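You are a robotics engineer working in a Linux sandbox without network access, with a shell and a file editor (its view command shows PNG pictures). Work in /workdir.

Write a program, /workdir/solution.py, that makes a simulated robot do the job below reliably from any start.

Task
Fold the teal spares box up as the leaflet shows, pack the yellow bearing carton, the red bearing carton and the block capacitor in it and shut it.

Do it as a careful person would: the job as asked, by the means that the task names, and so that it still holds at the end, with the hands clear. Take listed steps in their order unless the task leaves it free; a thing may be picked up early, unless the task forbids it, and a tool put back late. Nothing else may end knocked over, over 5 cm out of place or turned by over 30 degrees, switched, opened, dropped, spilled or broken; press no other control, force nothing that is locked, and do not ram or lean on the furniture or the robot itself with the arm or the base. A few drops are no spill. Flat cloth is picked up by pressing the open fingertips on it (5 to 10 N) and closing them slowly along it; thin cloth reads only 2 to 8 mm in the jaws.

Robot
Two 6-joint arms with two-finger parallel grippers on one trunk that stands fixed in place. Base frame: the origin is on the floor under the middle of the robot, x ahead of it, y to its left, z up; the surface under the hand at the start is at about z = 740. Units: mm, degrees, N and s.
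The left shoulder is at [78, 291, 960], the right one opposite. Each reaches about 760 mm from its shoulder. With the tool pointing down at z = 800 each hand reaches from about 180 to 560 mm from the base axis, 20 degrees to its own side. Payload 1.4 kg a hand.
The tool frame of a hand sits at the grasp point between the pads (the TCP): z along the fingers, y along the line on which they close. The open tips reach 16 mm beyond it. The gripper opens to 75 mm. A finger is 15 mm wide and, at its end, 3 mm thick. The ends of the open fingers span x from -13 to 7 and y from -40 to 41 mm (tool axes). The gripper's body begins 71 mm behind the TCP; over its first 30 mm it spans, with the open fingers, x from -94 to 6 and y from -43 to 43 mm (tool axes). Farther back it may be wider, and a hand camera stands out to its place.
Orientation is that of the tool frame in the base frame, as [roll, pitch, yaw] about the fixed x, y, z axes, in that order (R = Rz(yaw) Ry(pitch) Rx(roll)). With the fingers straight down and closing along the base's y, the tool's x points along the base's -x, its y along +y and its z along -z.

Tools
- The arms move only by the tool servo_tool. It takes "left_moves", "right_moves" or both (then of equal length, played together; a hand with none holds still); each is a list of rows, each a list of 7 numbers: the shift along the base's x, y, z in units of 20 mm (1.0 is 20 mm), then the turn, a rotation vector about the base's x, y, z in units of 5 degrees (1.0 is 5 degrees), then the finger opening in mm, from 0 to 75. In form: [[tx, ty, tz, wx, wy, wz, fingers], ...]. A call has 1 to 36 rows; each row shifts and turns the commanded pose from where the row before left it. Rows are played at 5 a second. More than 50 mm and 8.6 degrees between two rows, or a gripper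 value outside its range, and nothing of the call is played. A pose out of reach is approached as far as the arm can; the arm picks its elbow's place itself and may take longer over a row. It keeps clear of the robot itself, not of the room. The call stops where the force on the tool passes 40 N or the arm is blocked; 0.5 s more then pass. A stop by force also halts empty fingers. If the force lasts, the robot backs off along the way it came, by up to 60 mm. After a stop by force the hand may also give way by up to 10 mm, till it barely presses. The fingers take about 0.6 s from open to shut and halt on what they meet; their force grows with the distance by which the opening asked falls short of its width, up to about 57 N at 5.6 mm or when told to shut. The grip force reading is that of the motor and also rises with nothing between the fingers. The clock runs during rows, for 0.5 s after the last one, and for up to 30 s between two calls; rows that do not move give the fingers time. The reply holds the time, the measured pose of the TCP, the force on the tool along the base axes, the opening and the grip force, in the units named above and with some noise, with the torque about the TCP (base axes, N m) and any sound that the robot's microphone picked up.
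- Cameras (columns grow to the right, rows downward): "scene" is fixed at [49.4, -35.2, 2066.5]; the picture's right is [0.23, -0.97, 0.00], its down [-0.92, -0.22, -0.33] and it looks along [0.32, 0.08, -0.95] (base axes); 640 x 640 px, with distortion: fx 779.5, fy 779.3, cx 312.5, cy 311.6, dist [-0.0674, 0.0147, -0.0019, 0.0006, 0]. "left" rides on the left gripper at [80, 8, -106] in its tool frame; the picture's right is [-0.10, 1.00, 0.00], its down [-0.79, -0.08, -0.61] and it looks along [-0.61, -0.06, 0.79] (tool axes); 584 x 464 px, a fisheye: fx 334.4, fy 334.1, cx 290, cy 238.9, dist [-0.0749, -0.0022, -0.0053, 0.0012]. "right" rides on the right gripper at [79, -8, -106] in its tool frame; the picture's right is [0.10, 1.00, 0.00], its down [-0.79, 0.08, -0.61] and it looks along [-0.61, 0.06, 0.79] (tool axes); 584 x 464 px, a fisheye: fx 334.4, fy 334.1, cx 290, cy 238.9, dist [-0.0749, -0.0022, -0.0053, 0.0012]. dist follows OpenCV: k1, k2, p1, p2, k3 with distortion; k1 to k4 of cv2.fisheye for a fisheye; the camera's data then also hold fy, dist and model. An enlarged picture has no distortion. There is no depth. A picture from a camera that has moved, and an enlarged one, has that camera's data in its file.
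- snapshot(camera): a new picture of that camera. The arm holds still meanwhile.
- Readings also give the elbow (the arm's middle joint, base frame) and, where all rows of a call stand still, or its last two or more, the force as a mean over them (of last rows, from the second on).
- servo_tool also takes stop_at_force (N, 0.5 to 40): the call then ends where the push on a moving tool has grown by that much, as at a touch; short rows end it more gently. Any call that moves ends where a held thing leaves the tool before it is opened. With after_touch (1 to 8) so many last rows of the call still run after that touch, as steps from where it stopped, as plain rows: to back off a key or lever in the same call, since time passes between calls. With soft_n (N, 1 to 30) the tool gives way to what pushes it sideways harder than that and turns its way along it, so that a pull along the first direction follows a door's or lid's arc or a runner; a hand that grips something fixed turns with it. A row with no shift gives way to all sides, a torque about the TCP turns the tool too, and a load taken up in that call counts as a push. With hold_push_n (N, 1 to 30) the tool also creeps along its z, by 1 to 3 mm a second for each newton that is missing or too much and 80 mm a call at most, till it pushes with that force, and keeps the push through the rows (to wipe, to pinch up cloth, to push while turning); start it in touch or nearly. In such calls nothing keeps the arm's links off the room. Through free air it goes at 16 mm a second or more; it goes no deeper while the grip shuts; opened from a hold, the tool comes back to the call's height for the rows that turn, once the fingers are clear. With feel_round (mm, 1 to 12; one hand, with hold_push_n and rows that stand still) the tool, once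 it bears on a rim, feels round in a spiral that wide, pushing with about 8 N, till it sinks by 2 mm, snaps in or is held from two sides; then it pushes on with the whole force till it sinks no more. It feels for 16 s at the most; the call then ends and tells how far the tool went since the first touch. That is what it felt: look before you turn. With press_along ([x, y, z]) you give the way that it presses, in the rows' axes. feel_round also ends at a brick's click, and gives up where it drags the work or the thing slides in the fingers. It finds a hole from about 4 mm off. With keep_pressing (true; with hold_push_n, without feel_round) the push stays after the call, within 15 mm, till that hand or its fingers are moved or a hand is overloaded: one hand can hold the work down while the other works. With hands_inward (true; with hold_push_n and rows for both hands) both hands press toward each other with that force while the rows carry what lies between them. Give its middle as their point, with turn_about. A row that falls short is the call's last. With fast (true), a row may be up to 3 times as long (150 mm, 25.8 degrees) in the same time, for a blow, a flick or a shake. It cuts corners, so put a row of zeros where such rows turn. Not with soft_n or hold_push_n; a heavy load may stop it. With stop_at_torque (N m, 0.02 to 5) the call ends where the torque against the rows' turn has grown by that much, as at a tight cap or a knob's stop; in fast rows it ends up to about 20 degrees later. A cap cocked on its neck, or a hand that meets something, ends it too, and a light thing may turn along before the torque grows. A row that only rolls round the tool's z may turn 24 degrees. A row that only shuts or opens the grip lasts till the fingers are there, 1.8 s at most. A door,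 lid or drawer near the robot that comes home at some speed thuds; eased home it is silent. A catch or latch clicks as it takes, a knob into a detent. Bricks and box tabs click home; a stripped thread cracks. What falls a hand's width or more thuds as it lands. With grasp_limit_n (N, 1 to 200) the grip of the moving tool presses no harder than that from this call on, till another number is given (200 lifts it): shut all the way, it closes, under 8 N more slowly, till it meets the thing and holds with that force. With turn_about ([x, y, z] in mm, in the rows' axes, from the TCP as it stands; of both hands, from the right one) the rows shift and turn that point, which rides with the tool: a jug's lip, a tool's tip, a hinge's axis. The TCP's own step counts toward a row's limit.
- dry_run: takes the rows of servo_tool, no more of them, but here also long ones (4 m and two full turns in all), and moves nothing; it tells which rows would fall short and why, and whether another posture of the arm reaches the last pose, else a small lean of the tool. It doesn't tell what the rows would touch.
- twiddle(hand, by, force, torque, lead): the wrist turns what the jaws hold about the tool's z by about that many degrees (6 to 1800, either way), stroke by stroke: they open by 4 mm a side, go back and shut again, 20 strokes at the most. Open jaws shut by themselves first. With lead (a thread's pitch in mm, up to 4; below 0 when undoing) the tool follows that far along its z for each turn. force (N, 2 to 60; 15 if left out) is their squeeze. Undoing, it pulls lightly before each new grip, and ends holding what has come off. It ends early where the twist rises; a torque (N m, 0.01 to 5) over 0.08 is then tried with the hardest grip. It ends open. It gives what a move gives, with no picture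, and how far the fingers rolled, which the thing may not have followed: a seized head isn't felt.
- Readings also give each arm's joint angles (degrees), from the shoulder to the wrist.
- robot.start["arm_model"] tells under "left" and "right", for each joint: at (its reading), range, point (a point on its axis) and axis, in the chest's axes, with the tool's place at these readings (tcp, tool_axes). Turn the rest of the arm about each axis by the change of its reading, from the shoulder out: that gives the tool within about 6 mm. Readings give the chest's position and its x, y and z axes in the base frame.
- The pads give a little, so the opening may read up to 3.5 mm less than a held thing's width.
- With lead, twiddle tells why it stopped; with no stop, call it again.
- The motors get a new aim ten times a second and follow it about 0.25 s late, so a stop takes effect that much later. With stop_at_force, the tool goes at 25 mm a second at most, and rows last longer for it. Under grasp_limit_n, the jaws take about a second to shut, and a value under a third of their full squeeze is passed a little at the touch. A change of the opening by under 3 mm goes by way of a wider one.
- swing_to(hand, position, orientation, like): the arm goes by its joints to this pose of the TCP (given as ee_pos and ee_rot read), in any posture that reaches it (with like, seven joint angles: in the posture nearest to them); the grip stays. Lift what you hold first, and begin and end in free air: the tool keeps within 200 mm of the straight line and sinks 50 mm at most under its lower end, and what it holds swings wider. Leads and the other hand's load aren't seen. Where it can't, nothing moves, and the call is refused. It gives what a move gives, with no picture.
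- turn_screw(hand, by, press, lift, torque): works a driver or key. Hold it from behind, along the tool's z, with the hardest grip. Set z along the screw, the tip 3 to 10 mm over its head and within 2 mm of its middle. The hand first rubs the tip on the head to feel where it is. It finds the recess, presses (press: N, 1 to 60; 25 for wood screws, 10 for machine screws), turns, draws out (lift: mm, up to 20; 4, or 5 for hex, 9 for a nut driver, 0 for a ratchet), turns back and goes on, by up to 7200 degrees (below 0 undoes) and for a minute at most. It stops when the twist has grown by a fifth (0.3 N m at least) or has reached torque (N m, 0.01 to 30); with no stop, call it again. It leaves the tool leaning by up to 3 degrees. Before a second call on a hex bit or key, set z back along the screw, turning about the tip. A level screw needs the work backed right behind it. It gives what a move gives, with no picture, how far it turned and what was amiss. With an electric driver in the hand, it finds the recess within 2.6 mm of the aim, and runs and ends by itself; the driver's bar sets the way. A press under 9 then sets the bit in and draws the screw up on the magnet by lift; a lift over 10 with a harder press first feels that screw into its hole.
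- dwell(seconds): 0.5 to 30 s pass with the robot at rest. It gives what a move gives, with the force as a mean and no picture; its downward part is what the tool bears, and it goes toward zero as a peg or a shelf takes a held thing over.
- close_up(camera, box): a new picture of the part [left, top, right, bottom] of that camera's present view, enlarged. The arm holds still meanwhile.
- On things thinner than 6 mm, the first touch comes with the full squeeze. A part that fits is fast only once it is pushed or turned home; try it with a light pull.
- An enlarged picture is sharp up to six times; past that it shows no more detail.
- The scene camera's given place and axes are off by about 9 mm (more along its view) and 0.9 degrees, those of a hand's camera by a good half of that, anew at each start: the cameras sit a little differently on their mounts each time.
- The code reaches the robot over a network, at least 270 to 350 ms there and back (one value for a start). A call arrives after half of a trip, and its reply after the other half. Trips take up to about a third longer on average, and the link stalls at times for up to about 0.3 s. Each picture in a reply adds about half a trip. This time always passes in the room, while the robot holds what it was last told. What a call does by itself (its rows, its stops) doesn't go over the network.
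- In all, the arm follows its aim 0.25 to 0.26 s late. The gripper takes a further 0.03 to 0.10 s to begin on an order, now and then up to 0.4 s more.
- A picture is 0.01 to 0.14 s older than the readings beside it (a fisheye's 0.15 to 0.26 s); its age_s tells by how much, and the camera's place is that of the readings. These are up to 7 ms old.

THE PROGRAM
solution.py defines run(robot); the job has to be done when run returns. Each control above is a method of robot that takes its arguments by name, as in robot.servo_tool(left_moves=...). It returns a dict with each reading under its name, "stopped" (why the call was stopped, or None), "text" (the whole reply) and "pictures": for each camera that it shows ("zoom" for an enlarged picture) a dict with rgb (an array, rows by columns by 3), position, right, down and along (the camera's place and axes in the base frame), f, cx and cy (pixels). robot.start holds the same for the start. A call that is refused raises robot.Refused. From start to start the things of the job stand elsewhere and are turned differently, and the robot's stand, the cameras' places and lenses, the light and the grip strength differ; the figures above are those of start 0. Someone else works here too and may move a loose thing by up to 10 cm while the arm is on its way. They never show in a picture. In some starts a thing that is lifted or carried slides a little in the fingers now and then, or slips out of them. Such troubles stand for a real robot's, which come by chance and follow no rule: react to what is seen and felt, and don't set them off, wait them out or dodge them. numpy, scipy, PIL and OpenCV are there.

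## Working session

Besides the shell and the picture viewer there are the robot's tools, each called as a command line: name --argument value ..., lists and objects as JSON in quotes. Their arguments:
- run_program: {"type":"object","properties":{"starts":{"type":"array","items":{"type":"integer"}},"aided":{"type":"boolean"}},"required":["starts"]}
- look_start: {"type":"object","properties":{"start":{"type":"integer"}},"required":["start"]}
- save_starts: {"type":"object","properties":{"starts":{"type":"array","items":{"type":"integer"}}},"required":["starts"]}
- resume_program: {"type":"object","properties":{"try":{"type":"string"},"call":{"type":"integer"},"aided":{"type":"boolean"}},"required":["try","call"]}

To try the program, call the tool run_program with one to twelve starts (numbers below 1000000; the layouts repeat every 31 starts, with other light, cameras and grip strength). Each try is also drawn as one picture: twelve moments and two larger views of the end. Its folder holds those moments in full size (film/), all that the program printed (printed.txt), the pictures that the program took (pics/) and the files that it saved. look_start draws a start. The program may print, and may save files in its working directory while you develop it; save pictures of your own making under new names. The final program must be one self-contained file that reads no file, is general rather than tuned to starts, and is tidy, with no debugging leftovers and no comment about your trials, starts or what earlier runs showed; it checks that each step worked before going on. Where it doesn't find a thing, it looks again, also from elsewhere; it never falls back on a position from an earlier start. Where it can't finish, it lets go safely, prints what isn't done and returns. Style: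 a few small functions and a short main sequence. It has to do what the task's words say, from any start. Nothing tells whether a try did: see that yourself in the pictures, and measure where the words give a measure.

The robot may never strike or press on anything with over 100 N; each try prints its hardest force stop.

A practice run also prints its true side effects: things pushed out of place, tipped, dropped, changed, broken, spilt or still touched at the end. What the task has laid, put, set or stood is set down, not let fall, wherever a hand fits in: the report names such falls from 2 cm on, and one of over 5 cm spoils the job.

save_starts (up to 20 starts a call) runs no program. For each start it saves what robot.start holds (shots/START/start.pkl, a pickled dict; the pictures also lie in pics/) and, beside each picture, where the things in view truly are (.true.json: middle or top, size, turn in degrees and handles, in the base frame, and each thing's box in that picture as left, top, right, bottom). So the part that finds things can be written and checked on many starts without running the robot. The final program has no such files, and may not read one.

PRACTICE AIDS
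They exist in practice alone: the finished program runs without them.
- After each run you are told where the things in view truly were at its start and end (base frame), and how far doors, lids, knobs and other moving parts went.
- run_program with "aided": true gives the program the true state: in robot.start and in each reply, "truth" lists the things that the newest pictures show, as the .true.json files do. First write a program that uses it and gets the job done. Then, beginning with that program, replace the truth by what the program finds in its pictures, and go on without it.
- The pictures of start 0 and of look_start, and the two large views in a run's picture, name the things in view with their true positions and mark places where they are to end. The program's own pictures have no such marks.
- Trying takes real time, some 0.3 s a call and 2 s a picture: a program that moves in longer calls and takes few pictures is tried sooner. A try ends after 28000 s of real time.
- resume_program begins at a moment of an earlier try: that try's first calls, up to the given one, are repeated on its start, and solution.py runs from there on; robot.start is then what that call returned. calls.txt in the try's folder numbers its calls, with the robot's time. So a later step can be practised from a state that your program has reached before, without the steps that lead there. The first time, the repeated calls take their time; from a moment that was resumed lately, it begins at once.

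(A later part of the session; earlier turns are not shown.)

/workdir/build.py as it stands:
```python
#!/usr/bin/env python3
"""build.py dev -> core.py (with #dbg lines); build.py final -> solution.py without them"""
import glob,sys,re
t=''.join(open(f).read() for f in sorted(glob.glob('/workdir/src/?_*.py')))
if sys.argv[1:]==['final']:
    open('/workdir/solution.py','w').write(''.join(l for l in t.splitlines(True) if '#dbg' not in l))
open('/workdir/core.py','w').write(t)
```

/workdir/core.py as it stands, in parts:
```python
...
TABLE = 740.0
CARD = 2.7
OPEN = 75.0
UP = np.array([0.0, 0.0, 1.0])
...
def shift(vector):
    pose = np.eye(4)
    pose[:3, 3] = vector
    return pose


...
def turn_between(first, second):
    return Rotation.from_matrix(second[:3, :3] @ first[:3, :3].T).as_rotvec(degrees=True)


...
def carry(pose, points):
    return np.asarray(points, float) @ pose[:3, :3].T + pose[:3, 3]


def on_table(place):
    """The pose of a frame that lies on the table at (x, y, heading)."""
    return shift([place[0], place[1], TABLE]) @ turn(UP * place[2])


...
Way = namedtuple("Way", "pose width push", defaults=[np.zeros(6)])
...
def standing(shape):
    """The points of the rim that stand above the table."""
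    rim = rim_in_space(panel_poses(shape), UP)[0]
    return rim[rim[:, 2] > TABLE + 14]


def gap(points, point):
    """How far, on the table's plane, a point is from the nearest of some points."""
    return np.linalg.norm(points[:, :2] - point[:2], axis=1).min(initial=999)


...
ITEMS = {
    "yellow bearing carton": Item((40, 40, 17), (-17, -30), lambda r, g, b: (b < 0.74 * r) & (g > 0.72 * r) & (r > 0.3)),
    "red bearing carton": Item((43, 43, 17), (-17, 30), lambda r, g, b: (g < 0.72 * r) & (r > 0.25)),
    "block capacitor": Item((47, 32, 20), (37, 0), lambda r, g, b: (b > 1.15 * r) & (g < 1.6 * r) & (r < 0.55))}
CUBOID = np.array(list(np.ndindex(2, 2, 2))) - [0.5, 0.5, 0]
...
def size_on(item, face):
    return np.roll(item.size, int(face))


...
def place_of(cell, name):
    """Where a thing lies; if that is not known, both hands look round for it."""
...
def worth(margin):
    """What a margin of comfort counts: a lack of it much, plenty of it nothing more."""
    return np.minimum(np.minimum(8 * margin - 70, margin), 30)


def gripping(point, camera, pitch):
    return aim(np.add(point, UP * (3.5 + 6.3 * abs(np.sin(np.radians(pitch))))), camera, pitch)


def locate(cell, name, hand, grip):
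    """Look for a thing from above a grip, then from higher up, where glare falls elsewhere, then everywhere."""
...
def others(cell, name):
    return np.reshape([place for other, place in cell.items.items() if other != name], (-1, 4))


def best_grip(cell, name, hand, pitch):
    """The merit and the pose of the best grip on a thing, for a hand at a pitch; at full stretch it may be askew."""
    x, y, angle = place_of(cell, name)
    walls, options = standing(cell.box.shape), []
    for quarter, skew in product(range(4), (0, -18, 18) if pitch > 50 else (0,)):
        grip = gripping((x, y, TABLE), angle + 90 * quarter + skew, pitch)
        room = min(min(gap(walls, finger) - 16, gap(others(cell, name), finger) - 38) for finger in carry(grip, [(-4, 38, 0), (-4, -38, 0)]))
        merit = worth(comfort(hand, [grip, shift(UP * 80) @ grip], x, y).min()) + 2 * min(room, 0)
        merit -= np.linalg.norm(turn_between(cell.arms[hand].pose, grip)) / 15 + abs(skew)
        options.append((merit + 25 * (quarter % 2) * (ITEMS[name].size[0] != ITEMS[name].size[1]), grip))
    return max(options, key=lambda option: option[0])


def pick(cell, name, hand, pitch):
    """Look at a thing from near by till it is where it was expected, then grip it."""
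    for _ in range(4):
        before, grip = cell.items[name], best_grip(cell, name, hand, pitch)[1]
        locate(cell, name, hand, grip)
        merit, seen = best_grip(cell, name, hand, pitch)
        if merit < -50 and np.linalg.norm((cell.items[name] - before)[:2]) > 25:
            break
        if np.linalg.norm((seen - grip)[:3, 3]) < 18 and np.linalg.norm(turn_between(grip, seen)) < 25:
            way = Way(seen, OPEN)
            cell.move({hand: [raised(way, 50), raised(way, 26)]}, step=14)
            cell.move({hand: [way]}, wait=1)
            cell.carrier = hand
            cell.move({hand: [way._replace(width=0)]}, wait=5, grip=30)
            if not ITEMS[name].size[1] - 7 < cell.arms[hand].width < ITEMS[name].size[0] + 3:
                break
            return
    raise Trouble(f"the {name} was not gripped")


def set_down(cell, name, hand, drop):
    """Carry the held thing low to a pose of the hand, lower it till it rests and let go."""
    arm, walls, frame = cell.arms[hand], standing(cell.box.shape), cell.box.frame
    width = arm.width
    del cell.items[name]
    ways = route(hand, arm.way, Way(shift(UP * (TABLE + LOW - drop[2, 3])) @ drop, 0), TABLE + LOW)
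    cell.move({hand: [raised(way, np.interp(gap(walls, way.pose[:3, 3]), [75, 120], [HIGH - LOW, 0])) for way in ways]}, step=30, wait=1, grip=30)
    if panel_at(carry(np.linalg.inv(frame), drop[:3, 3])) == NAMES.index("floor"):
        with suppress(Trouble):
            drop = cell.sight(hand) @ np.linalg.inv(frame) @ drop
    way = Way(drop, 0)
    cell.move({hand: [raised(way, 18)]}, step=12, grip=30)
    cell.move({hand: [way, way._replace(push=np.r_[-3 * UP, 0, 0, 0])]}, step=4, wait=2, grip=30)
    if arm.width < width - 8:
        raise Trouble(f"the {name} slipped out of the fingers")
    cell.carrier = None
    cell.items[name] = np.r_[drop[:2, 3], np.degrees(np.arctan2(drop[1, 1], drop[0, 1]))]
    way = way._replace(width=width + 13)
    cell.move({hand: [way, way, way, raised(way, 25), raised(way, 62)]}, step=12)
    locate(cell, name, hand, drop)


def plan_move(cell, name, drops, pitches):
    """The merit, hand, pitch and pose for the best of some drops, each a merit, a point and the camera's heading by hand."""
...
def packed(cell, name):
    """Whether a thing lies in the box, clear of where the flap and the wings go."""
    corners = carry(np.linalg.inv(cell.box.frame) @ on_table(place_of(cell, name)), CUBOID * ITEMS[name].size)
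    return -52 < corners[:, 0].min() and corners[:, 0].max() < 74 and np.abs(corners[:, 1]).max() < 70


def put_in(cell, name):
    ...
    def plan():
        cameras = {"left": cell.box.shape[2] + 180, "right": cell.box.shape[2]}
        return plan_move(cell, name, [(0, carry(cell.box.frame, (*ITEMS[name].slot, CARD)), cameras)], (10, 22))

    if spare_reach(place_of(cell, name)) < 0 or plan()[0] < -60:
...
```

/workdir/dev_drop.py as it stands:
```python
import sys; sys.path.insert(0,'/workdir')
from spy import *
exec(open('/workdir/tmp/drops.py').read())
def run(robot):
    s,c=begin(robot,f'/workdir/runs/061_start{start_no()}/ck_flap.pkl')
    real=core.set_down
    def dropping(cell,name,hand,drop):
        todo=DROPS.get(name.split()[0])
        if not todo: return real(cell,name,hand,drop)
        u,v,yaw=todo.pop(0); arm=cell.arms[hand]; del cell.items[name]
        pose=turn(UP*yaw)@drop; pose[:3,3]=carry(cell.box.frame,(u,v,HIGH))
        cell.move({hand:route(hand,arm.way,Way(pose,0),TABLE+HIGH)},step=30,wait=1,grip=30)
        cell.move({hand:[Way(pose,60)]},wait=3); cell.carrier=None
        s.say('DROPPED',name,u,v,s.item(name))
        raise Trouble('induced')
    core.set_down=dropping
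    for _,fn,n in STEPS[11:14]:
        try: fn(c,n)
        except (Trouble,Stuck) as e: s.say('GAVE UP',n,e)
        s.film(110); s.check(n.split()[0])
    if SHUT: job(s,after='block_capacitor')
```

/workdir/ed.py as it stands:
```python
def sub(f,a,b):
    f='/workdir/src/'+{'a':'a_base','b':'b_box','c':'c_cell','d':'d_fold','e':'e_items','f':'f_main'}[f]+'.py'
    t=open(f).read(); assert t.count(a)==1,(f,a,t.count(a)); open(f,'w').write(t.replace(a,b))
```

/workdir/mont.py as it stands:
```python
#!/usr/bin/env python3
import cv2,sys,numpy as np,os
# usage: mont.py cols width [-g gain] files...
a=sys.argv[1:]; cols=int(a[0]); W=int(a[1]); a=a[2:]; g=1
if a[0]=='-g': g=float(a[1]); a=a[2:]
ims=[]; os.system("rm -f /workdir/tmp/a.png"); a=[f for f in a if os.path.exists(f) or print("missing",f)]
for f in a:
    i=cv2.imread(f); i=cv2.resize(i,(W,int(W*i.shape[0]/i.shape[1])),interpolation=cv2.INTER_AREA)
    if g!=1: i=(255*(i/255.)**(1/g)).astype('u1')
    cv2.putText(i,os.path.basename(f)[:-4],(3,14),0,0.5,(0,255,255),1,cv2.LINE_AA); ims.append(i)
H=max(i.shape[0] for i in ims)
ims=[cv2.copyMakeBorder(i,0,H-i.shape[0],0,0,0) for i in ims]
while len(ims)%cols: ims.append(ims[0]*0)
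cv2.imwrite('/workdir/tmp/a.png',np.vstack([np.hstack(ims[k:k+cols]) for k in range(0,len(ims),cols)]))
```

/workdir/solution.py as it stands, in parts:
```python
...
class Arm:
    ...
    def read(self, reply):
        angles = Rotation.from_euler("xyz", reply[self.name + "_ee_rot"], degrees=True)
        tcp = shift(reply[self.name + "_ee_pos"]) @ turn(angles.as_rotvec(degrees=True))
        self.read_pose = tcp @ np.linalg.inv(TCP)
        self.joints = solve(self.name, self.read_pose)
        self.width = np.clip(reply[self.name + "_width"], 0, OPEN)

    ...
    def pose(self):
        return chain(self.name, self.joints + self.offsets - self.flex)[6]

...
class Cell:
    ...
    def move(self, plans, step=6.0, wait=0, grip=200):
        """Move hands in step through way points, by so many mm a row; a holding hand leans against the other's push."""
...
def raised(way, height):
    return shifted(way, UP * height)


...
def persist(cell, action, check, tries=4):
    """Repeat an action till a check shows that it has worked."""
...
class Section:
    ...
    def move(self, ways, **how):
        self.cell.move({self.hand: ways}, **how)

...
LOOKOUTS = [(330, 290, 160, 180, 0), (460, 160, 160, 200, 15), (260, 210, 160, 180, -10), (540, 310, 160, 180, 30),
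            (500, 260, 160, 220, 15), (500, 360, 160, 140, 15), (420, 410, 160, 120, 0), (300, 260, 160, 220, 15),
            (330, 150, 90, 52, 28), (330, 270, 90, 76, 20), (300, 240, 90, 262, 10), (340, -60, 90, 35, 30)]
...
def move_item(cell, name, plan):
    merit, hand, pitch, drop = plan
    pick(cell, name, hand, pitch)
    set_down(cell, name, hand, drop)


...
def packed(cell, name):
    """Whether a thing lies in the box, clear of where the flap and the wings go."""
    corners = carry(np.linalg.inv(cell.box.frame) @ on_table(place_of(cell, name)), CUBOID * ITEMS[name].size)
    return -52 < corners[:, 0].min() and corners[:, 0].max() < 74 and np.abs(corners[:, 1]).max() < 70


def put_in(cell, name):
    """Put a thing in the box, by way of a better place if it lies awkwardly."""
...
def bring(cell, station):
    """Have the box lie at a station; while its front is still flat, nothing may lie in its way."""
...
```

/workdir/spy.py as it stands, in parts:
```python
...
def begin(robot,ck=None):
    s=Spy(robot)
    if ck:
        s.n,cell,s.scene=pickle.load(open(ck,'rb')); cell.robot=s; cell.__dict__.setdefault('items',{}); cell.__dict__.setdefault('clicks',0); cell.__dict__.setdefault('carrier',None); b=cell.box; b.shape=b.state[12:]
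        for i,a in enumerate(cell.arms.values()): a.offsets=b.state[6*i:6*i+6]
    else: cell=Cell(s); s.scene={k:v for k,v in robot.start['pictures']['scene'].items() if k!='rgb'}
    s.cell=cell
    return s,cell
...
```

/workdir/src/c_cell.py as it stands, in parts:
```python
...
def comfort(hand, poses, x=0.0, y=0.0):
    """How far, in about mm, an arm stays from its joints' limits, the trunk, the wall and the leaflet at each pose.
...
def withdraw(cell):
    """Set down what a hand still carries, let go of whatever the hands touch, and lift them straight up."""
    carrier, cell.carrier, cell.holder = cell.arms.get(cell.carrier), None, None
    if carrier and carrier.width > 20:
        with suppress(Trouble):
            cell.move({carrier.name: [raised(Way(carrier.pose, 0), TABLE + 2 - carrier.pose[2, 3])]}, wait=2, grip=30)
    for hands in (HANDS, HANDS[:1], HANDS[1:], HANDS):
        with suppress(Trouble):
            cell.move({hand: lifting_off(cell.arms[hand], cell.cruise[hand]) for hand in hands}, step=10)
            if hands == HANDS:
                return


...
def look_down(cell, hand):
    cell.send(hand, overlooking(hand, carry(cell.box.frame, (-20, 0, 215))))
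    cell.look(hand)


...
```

View /workdir/tmp/a.png

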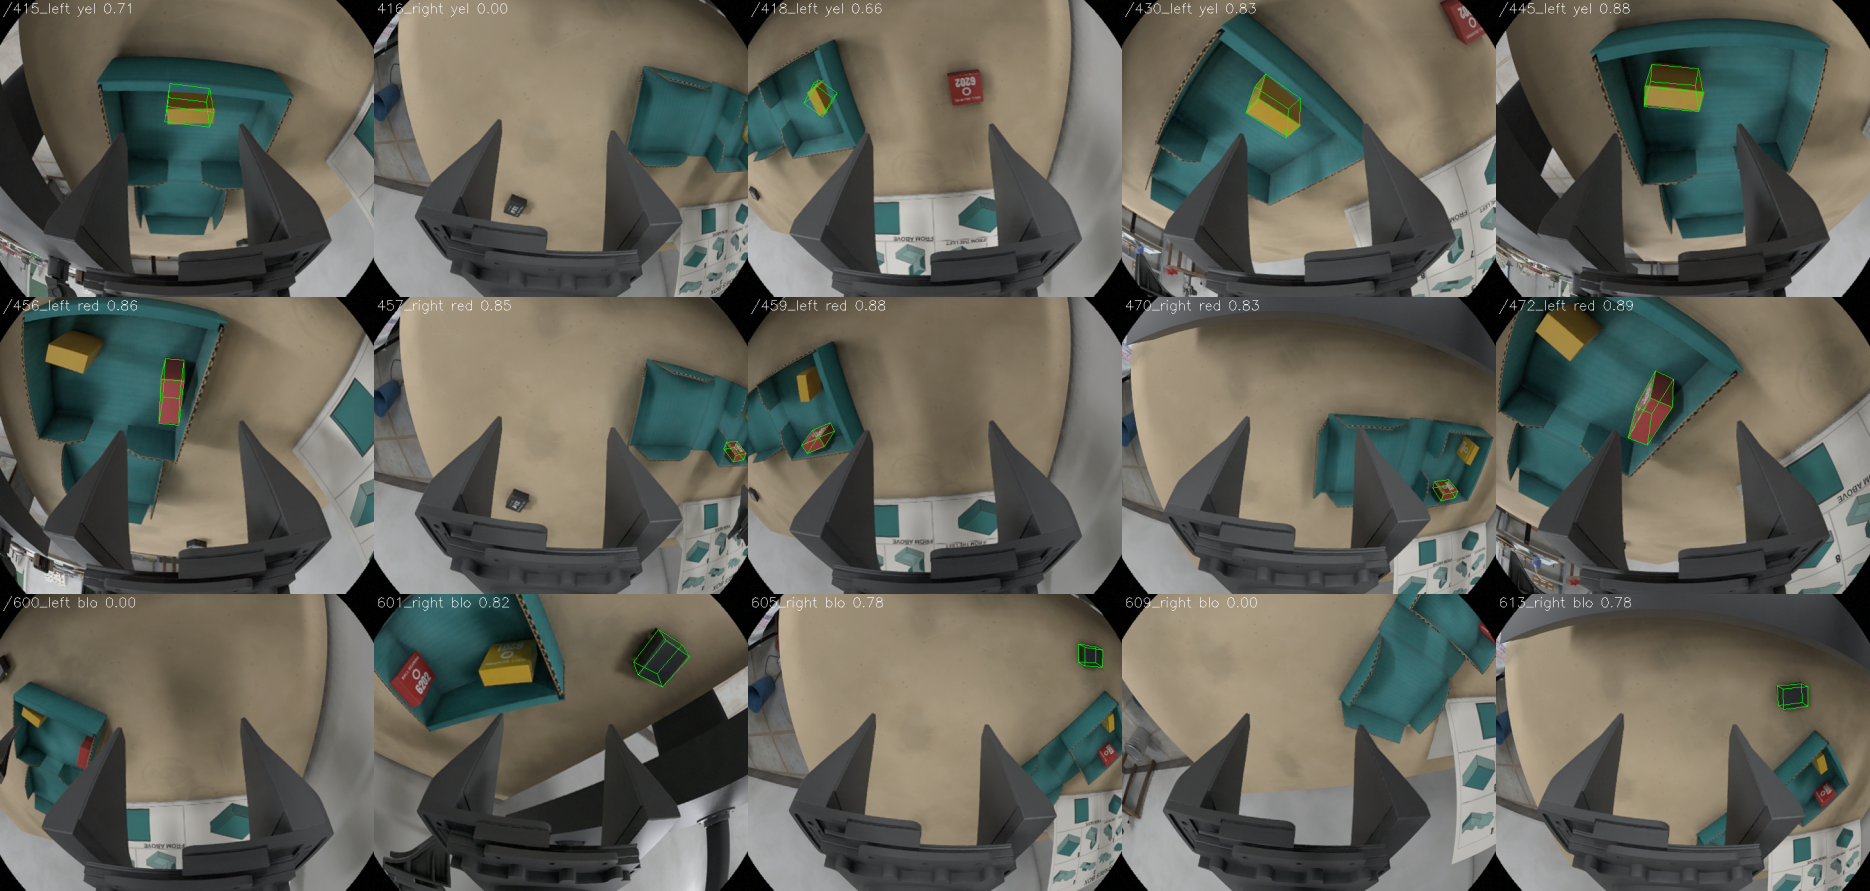

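```bash
cd /workdir; python3 - <<'E'
from ed import sub
sub('e','''def best_grip(cell, name, hand, pitch):
    """The merit and the pose of the best grip on a thing, for a hand at a pitch; at full stretch it may be askew."""
    x, y, angle = place_of(cell, name)
    walls, options = standing(cell.box.shape), []
    for quarter, skew in product(range(4), (0, -18, 18) if pitch > 50 else (0,)):
        grip = gripping((x, y, TABLE), angle + 90 * quarter + skew, pitch)
        room = min(min(gap(walls, finger) - 16, gap(others(cell, name), finger) - 38) for finger in carry(grip, [(-4, 38, 0), (-4, -38, 0)]))
        merit = worth(comfort(hand, [grip, shift(UP * 80) @ grip], x, y).min()) + 2 * min(room, 0)
        merit -= np.linalg.norm(turn_between(cell.arms[hand].pose, grip)) / 15 + abs(skew)
        options.append((merit + 25 * (quarter % 2) * (ITEMS[name].size[0] != ITEMS[name].size[1]), grip))
    return max(options, key=lambda option: option[0])
''','''def finger_room(walls, way):
    """How far some points of the card are from the wedge that a hand's fingers span."""
    x, y, z = carry(np.linalg.inv(way.pose), walls).T
    return np.max([x - 6, 0.9 * z - 6.5 - x, np.abs(y) - way.width / 2 + 0.3 * z], 0).min(initial=999)


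def best_grip(cell, name, hand, pitch):
    """The merit and the way point of the best grip on a thing, for a hand at a pitch; at full stretch it may be askew."""
    x, y, angle, face = place_of(cell, name)
    walls, size, options = standing(cell.box.shape), size_on(ITEMS[name], face), []
    for quarter, skew in product(range(4), (0, -18, 18) if pitch > 50 else (0,)):
        grip = gripping((x, y, TABLE), angle + 90 * quarter + skew, pitch)
        way = Way(grip, OPEN if gap(walls, grip[:3, 3]) > 70 else max(size[1 - quarter % 2], 30) + 16)
        room = min(gap(others(cell, name), carry(grip, (-4, side * way.width / 2, 0))) - 38 for side in (1, -1))
        merit = worth(comfort(hand, [grip, shift(UP * 80) @ grip], x, y).min()) + 2 * min(room, 2 * finger_room(walls, way) - 8, 0)
        merit -= np.linalg.norm(turn_between(cell.arms[hand].pose, grip)) / 15 + abs(skew)
        options.append((merit + 25 * (quarter % 2) * (size[0] > size[1] > 30), way))
    return max(options, key=lambda option: option[0])
''')
sub('e','''        before, grip = cell.items[name], best_grip(cell, name, hand, pitch)[1]
        locate(cell, name, hand, grip)
        merit, seen = best_grip(cell, name, hand, pitch)
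''','''        before, grip = cell.items[name], best_grip(cell, name, hand, pitch)[1].pose
        locate(cell, name, hand, grip)
        merit, way = best_grip(cell, name, hand, pitch)
''')
sub('e','''        if np.linalg.norm((seen - grip)[:3, 3]) < 18 and np.linalg.norm(turn_between(grip, seen)) < 25:
            way = Way(seen, OPEN)
''','''        if np.linalg.norm((way.pose - grip)[:3, 3]) < 18 and np.linalg.norm(turn_between(grip, way.pose)) < 25:
''')
sub('e','''            if not ITEMS[name].size[1] - 7 < cell.arms[hand].width < ITEMS[name].size[0] + 3:
''','''            across = size_on(ITEMS[name], cell.items[name][3])[:2]
            if not across.min() - 7 < cell.arms[hand].width < across.max() + 3:
''')
sub('e','''    width = arm.width
    del cell.items[name]
''','''    width, face = arm.width, cell.items.pop(name)[3]
''')
sub('e','np.degrees(np.arctan2(drop[1, 1], drop[0, 1]))]','np.degrees(np.arctan2(drop[1, 1], drop[0, 1])), face]')
sub('e','''    pick(cell, name, hand, pitch)
    set_down(cell, name, hand, drop)
''','''    pick(cell, name, hand, pitch)
    try:
        set_down(cell, name, hand, drop)
    except Trouble:
        cell.fallen.add(name)
        raise
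''')
sub('e','''    corners = carry(np.linalg.inv(cell.box.frame) @ on_table(place_of(cell, name)), CUBOID * ITEMS[name].size)
''','''    if name in cell.fallen:
        look_down(cell, "left")
    place = place_of(cell, name)
    corners = carry(np.linalg.inv(cell.box.frame) @ on_table(place), CUBOID * size_on(ITEMS[name], place[3]))
''')
sub('e','''        return plan_move(cell, name, [(0, carry(cell.box.frame, (*ITEMS[name].slot, CARD)), cameras)], (10, 22))
''','''        pitches = (0, 10, 22) if name in cell.fallen else (10, 22)
        return plan_move(cell, name, [(0, carry(cell.box.frame, (*ITEMS[name].slot, CARD)), cameras)], pitches)
''')
sub('c','carrier.width > 20','carrier.width > 12')
E
grep -n "carrier.width" src/c_cell.py; sed -i "s/cell.__dict__.setdefault('carrier',None);/cell.__dict__.setdefault('carrier',None); cell.__dict__.setdefault('fallen',set()); cell.items={k:np.r_[v,0][:4] for k,v in cell.items.items()};/" spy.py; ./build.py; grep -h "held thing left" runs/0[4-6]*/out.txt | grep -oE " w[0-9]+" | sort | uniq -c
```

```text
224:    if carrier and carrier.width > 12:
      3  w0
      1  w11
      1  w17
      1  w23
      1  w34
      1  w36
      1  w70
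      1  w9
```

```bash
cd /workdir; python3 - <<'E'
from ed import sub
sub('c','''    """Set down what a hand still carries, let go of whatever the hands touch, and lift them straight up."""
    carrier, cell.carrier, cell.holder = cell.arms.get(cell.carrier), None, None
    if carrier and carrier.width > 12:
        with suppress(Trouble):
            cell.move({carrier.name: [raised(Way(carrier.pose, 0), TABLE + 2 - carrier.pose[2, 3])]}, wait=2, grip=30)
''','''    """Let go of whatever the hands touch, and lift them straight up."""
    cell.holder = None
''')
sub('c','        self.carrier = None\n','')
sub('e','            cell.carrier = hand\n','')
sub('e','    cell.carrier = None\n','')
sub('e','''def move_item(cell, name, plan):
''','''def move_item(cell, name, plan):
    """Pick a thing up and set it down; if that is cut short while it is held, lower it where it is."""
''')
sub('e','''    try:
        set_down(cell, name, hand, drop)
    except Trouble:
        cell.fallen.add(name)
''','''    arm, width = cell.arms[hand], cell.arms[hand].width
    try:
        set_down(cell, name, hand, drop)
    except Trouble:
        cell.fallen.add(name)
        if abs(arm.width - width) < 5:
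            cell.move({hand: [raised(Way(arm.pose, 0), TABLE + 2 - arm.pose[2, 3])]}, wait=2, grip=30)
''')
sub('f','''    persist(cell, lambda: put_in(cell, name), lambda: packed(cell, name), tries=5)
''','''    def put():
        bring(cell, 3)
        put_in(cell, name)

    persist(cell, put, lambda: packed(cell, name), tries=5)
''')
E
grep -n carrier src/*.py; ./build.py; python3 - <<'E'
s=open('dev_drop.py').read()
s=s.replace("; cell.carrier=None","").replace("    core.set_down=dropping\n","    core.set_down=dropping; core.LOOKOUTS=LOOKOUTS[:3]; per=core.persist; core.persist=lambda c,a,k,tries=4:per(c,a,k,min(tries,3))\n")
open('dev_drop.py','w').write(s)
E
cat > tmp/drops.py <<'E'
DROPS={'yellow':[(-60,-10,10)],'red':[(-10,70,20)],'block':[(45,-48,30)]}; SHUT=True
E
cp dev_drop.py solution.py
```

```text
(no output)
```

resume_program --try "061_start213" --call 353 --aided true

```text
start 213: the program ran to its end; ended at 963 s after 96 calls; force stops 0; side effects: bearing carton was let fall 4 cm into its place; bearing carton was let fall 5 cm into its place; block capacitor was let fall 3 cm into its place; picture: runs/063_start213/film.png
truly, at the start (base frame, mm): teal spares box middle [382.0, -102.0, 741.0], turned 172.0 degrees; bearing carton middle [483.0, 325.0, 748.0], turned 52.0 degrees; teal spares box inside top [381.0, -104.0, 743.0], turned 172.0 degrees; bearing carton middle [498.0, 165.0, 748.0], turned -72.0 degrees; block capacitor middle [584.0, -357.0, 750.0], turned -26.0 degrees; teal spares box back wall middle [368.0, -197.0, 741.0], turned to -0.0 degrees (shut 90.0, open 0.0); teal spares box right back ear middle [269.0, -182.0, 741.0], turned to 0.0 degrees (shut 90.0, open 0.0); teal spares box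 lid middle [355.0, -287.0, 741.0], turned to 0.0 degrees (shut 90.0, open 0.0); teal spares box right lid wing middle [266.0, -277.0, 741.0], turned to 0.0 degrees (shut 90.0, open 0.0); teal spares box inner wall middle [403.0, 46.0, 741.0], turned to 0.0 degrees (shut 90.0, open 0.0); teal spares box right front ear middle [296.0, 8.0, 741.0], turned to -0.0 degrees (shut 90.0, open 0.0); teal spares box wall top middle [399.0, 20.0, 741.0], turned to -0.0 degrees (shut 90.0, open 0.0); teal spares box right side middle [282.0, -88.0, 741.0], turned to -0.0 degrees (shut 90.0, open 0.0); teal spares box front wall middle [395.0, -7.0, 741.0], turned to -0.0 degrees (shut 90.0, open 0.0); teal spares box left back ear middle [468.0, -211.0, 741.0], turned to 0.0 degrees (shut 90.0, open 0.0); teal spares box left lid wing middle [444.0, -302.0, 741.0], turned to 0.0 degrees (shut 90.0, open 0.0)
truly, at the end (base frame, mm): teal spares box middle [354.0, 87.0, 741.0], turned 180.0 degrees; bearing carton middle [349.0, 97.0, 751.0], turned 3.0 degrees; teal spares box inside top [354.0, 85.0, 743.0], turned 180.0 degrees; bearing carton middle [390.0, 91.0, 760.0], turned 3.0 degrees; block capacitor middle [328.0, 56.0, 753.0], turned 145.0 degrees; teal spares box wall top middle [354.0, 155.0, 790.0], turned to 89.3 degrees (shut 90.0, open 0.0); teal spares box front wall middle [354.0, 158.0, 766.0], turned to 89.4 degrees (shut 90.0, open 0.0); teal spares box lid flap middle [354.0, 147.0, 772.0], turned to 87.8 degrees (shut 90.0, open 0.0); teal spares box right front ear middle [306.0, 155.0, 766.0], turned to 89.6 degrees (shut 90.0, open 0.0); teal spares box inner wall middle [354.0, 151.0, 766.0], turned to 89.8 degrees (shut 90.0, open 0.0); teal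 spares box lid middle [354.0, 79.0, 791.0], turned to 91.6 degrees (shut 90.0, open 0.0); teal spares box right lid wing middle [282.0, 83.0, 773.0], turned to 92.0 degrees (shut 90.0, open 0.0); teal spares box right side middle [277.0, 87.0, 766.0], turned to 89.3 degrees (shut 90.0, open 0.0); teal spares box left lid wing middle [425.0, 82.0, 773.0], turned to 93.2 degrees (shut 90.0, open 0.0); teal spares box left side middle [430.0, 86.0, 766.0], turned to 89.6 degrees (shut 90.0, open 0.0); teal spares box right back ear middle [304.0, 18.0, 766.0], turned to 89.4 degrees (shut 90.0, open 0.0)
truly, parts that move: teal spares box back wall turns from 90 (shut) to 0 (open) degrees: -0 at the start, -0 to 90.4 on the way, 87.3 at the end; teal spares box right back ear turns from 90 (shut) to 0 (open) degrees: 0 at the start, 0 to 90.1 on the way, 89.4 at the end; teal spares box lid turns from 90 (shut) to 0 (open) degrees: 0 at the start, -0.1 to 91.7 on the way, 91.6 at the end; teal spares box right lid wing turns from 90 (shut) to 0 (open) degrees: 0 at the start, 0 to 92.7 on the way, 92 at the end; teal spares box inner wall turns from 90 (shut) to 0 (open) degrees: 0 at the start, 0 to 90.5 on the way, 89.8 at the end; teal spares box right front ear turns from 90 (shut) to 0 (open) degrees: -0 at the start, -0 to 89.9 on the way, 89.6 at the end; teal spares box wall top turns from 90 (shut) to 0 (open) degrees: -0 at the start, -0 to 90.3 on the way, 89.3 at the end; teal spares box right side turns from 90 (shut) to 0 (open) degrees: -0 at the start, -0 to 89.4 on the way, 89.3 at the end
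```

```bash
cd /workdir; ./build.py final; r=$(ls runs | tail -1); echo $r; grep -vE "   \. |steer|sweep|film" runs/$r/out.txt | cut -c1-110 | head -70; ./mont.py 5 380 $(ls runs/$r/pics/*zoom*.png | head -10)
```

```text
063_start213
354 0s move yellow bearing carton left 10 46.1 [322.7 103.8 747.3]
356 751s    spot yellow bearing carton left 95.9 [468.5 350.3 144.0 0.0] [483 325 748 52 0]
361 765s DROPPED yellow bearing carton -60 -10 [348 87 751 6 180]
361 765s TROUBLE induced (150, 0.0, [1])
365 771s look l 206 0.1 [13] [352.4 91.9 -85.7] off [3.3 0.5 -0.5 2.7 0.7 1.0] fw=89 wt=86 iw=94 flap=63 ls=88
366 771s    spot yellow bearing carton left 89.8 [348.8 99.3 6.0 0.0] [348 87 751 6 180]
367 771s ===== yellow
367 771s move red bearing carton left 10 54.0 [381.1 111.1 747.3]
369 776s    spot red bearing carton left 96.0 [365.5 330.2 96.0 0.0] [375 313 748 94 0]
374 789s DROPPED red bearing carton -10 70 [385 82 761 10 154]
374 789s TROUBLE induced (206, 0.1, [13])
378 794s look l 229 0.2 [4] [352.9 91.8 -85.7] off [3.3 0.4 -0.5 2.8 0.6 1.0] fw=88 wt=87 iw=94 flap=63 ls=88 
379 794s    spot red bearing carton left 87.0 [388.7 93.2 99.0 0.0] [385 82 761 10 154]
380 794s ===== red
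380 794s move block capacitor right 22 50.8 [355.6 54.9 748.6]
382 799s    spot block capacitor right 92.8 [603.0 -343.5 156.0 0.0] [584 -357 750 154 0]
387 816s DROPPED block capacitor 45 -48 [329 47 762 140 146]
387 816s TROUBLE induced (229, 0.2, [4])
391 824s look l 209 0.4 [4] [353.2 91.8 -85.8] off [3.3 0.3 -0.6 2.8 0.5 1.0] fw=87 wt=87 iw=94 flap=63 ls=88 
392 824s    spot block capacitor left 92.3 [331.3 54.0 147.0 0.0] [329 47 762 140 146]
393 824s ===== block
395 829s look l 138 1.7 [26] [352.2 91.2 -85.4] off [3.3 0.3 -0.8 2.7 0.4 0.6] fw=86 wt=86 iw=94 flap=63 ls=88
398 834s look r 232 0.4 [6] [353.4 91.0 -85.0] off [1.6 -0.9 0.5 -3.8 -1.6 -2.7] fw=86 wt=84 iw=94 flap=64 ls=
417 887s look l 120 0.3 [11] [352.9 93.3 -85.5] off [3.2 0.4 -0.6 2.5 0.6 0.2] fw=86 wt=84 iw=94 bw=91 lid=59 
421 896s look r 140 2.7 [38] [352.5 94.5 -85.8] off [1.5 -0.9 1.0 -3.6 -1.5 -2.6] fw=86 wt=84 iw=94 bw=91 lid=
428 908s look l 120 1.0 [18] [352.8 93.6 -85.9] off [3.2 0.6 -0.4 2.6 0.5 0.2] fw=87 wt=84 iw=94 bw=90 lid=62 
438 920s    felt 85.3 92.3
448 954s look l 128 3.6 [27 27 30] [352.8 96.2 -86.4] off [3.1 0.1 -0.2 2.5 1.2 0.4] fw=88 wt=84 iw=94 bw=88 l
448 954s ===== lid
448 954s ALL DONE
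448 954s leaflet (355, 689.0, 237.0, -91.0)
```

View /workdir/tmp/a.png

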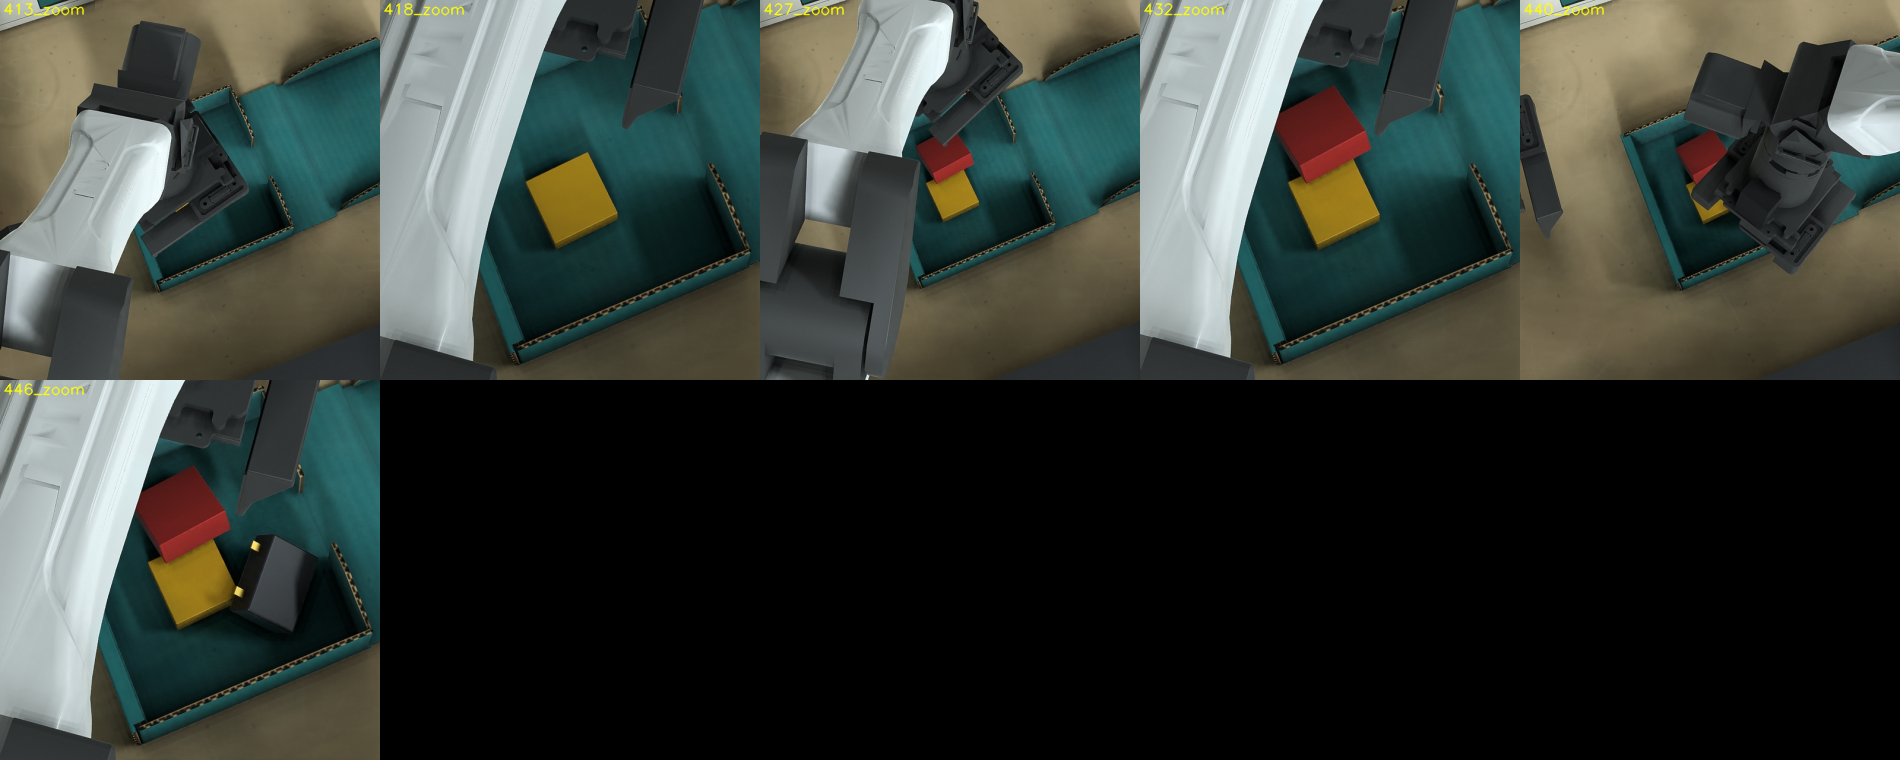

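```bash
cd /workdir; ls; wc -l src/*.py solution.py
```

```text
__pycache__
build.py
core.py
dev.py
dev_drop.py
dev_full.py
dev_res.py
ed.py
kin.py
lk.py
mont.py
ovl.py
pics
pin.py
runs
sh.py
shots
solution.py
spy.py
src
start0
sum.py
tk.sh
tmp
vis.py
   291 src/a_base.py
   347 src/b_box.py
   403 src/c_cell.py
   424 src/d_fold.py
   284 src/e_items.py
   147 src/f_main.py
  1877 solution.py
  3773 total
```

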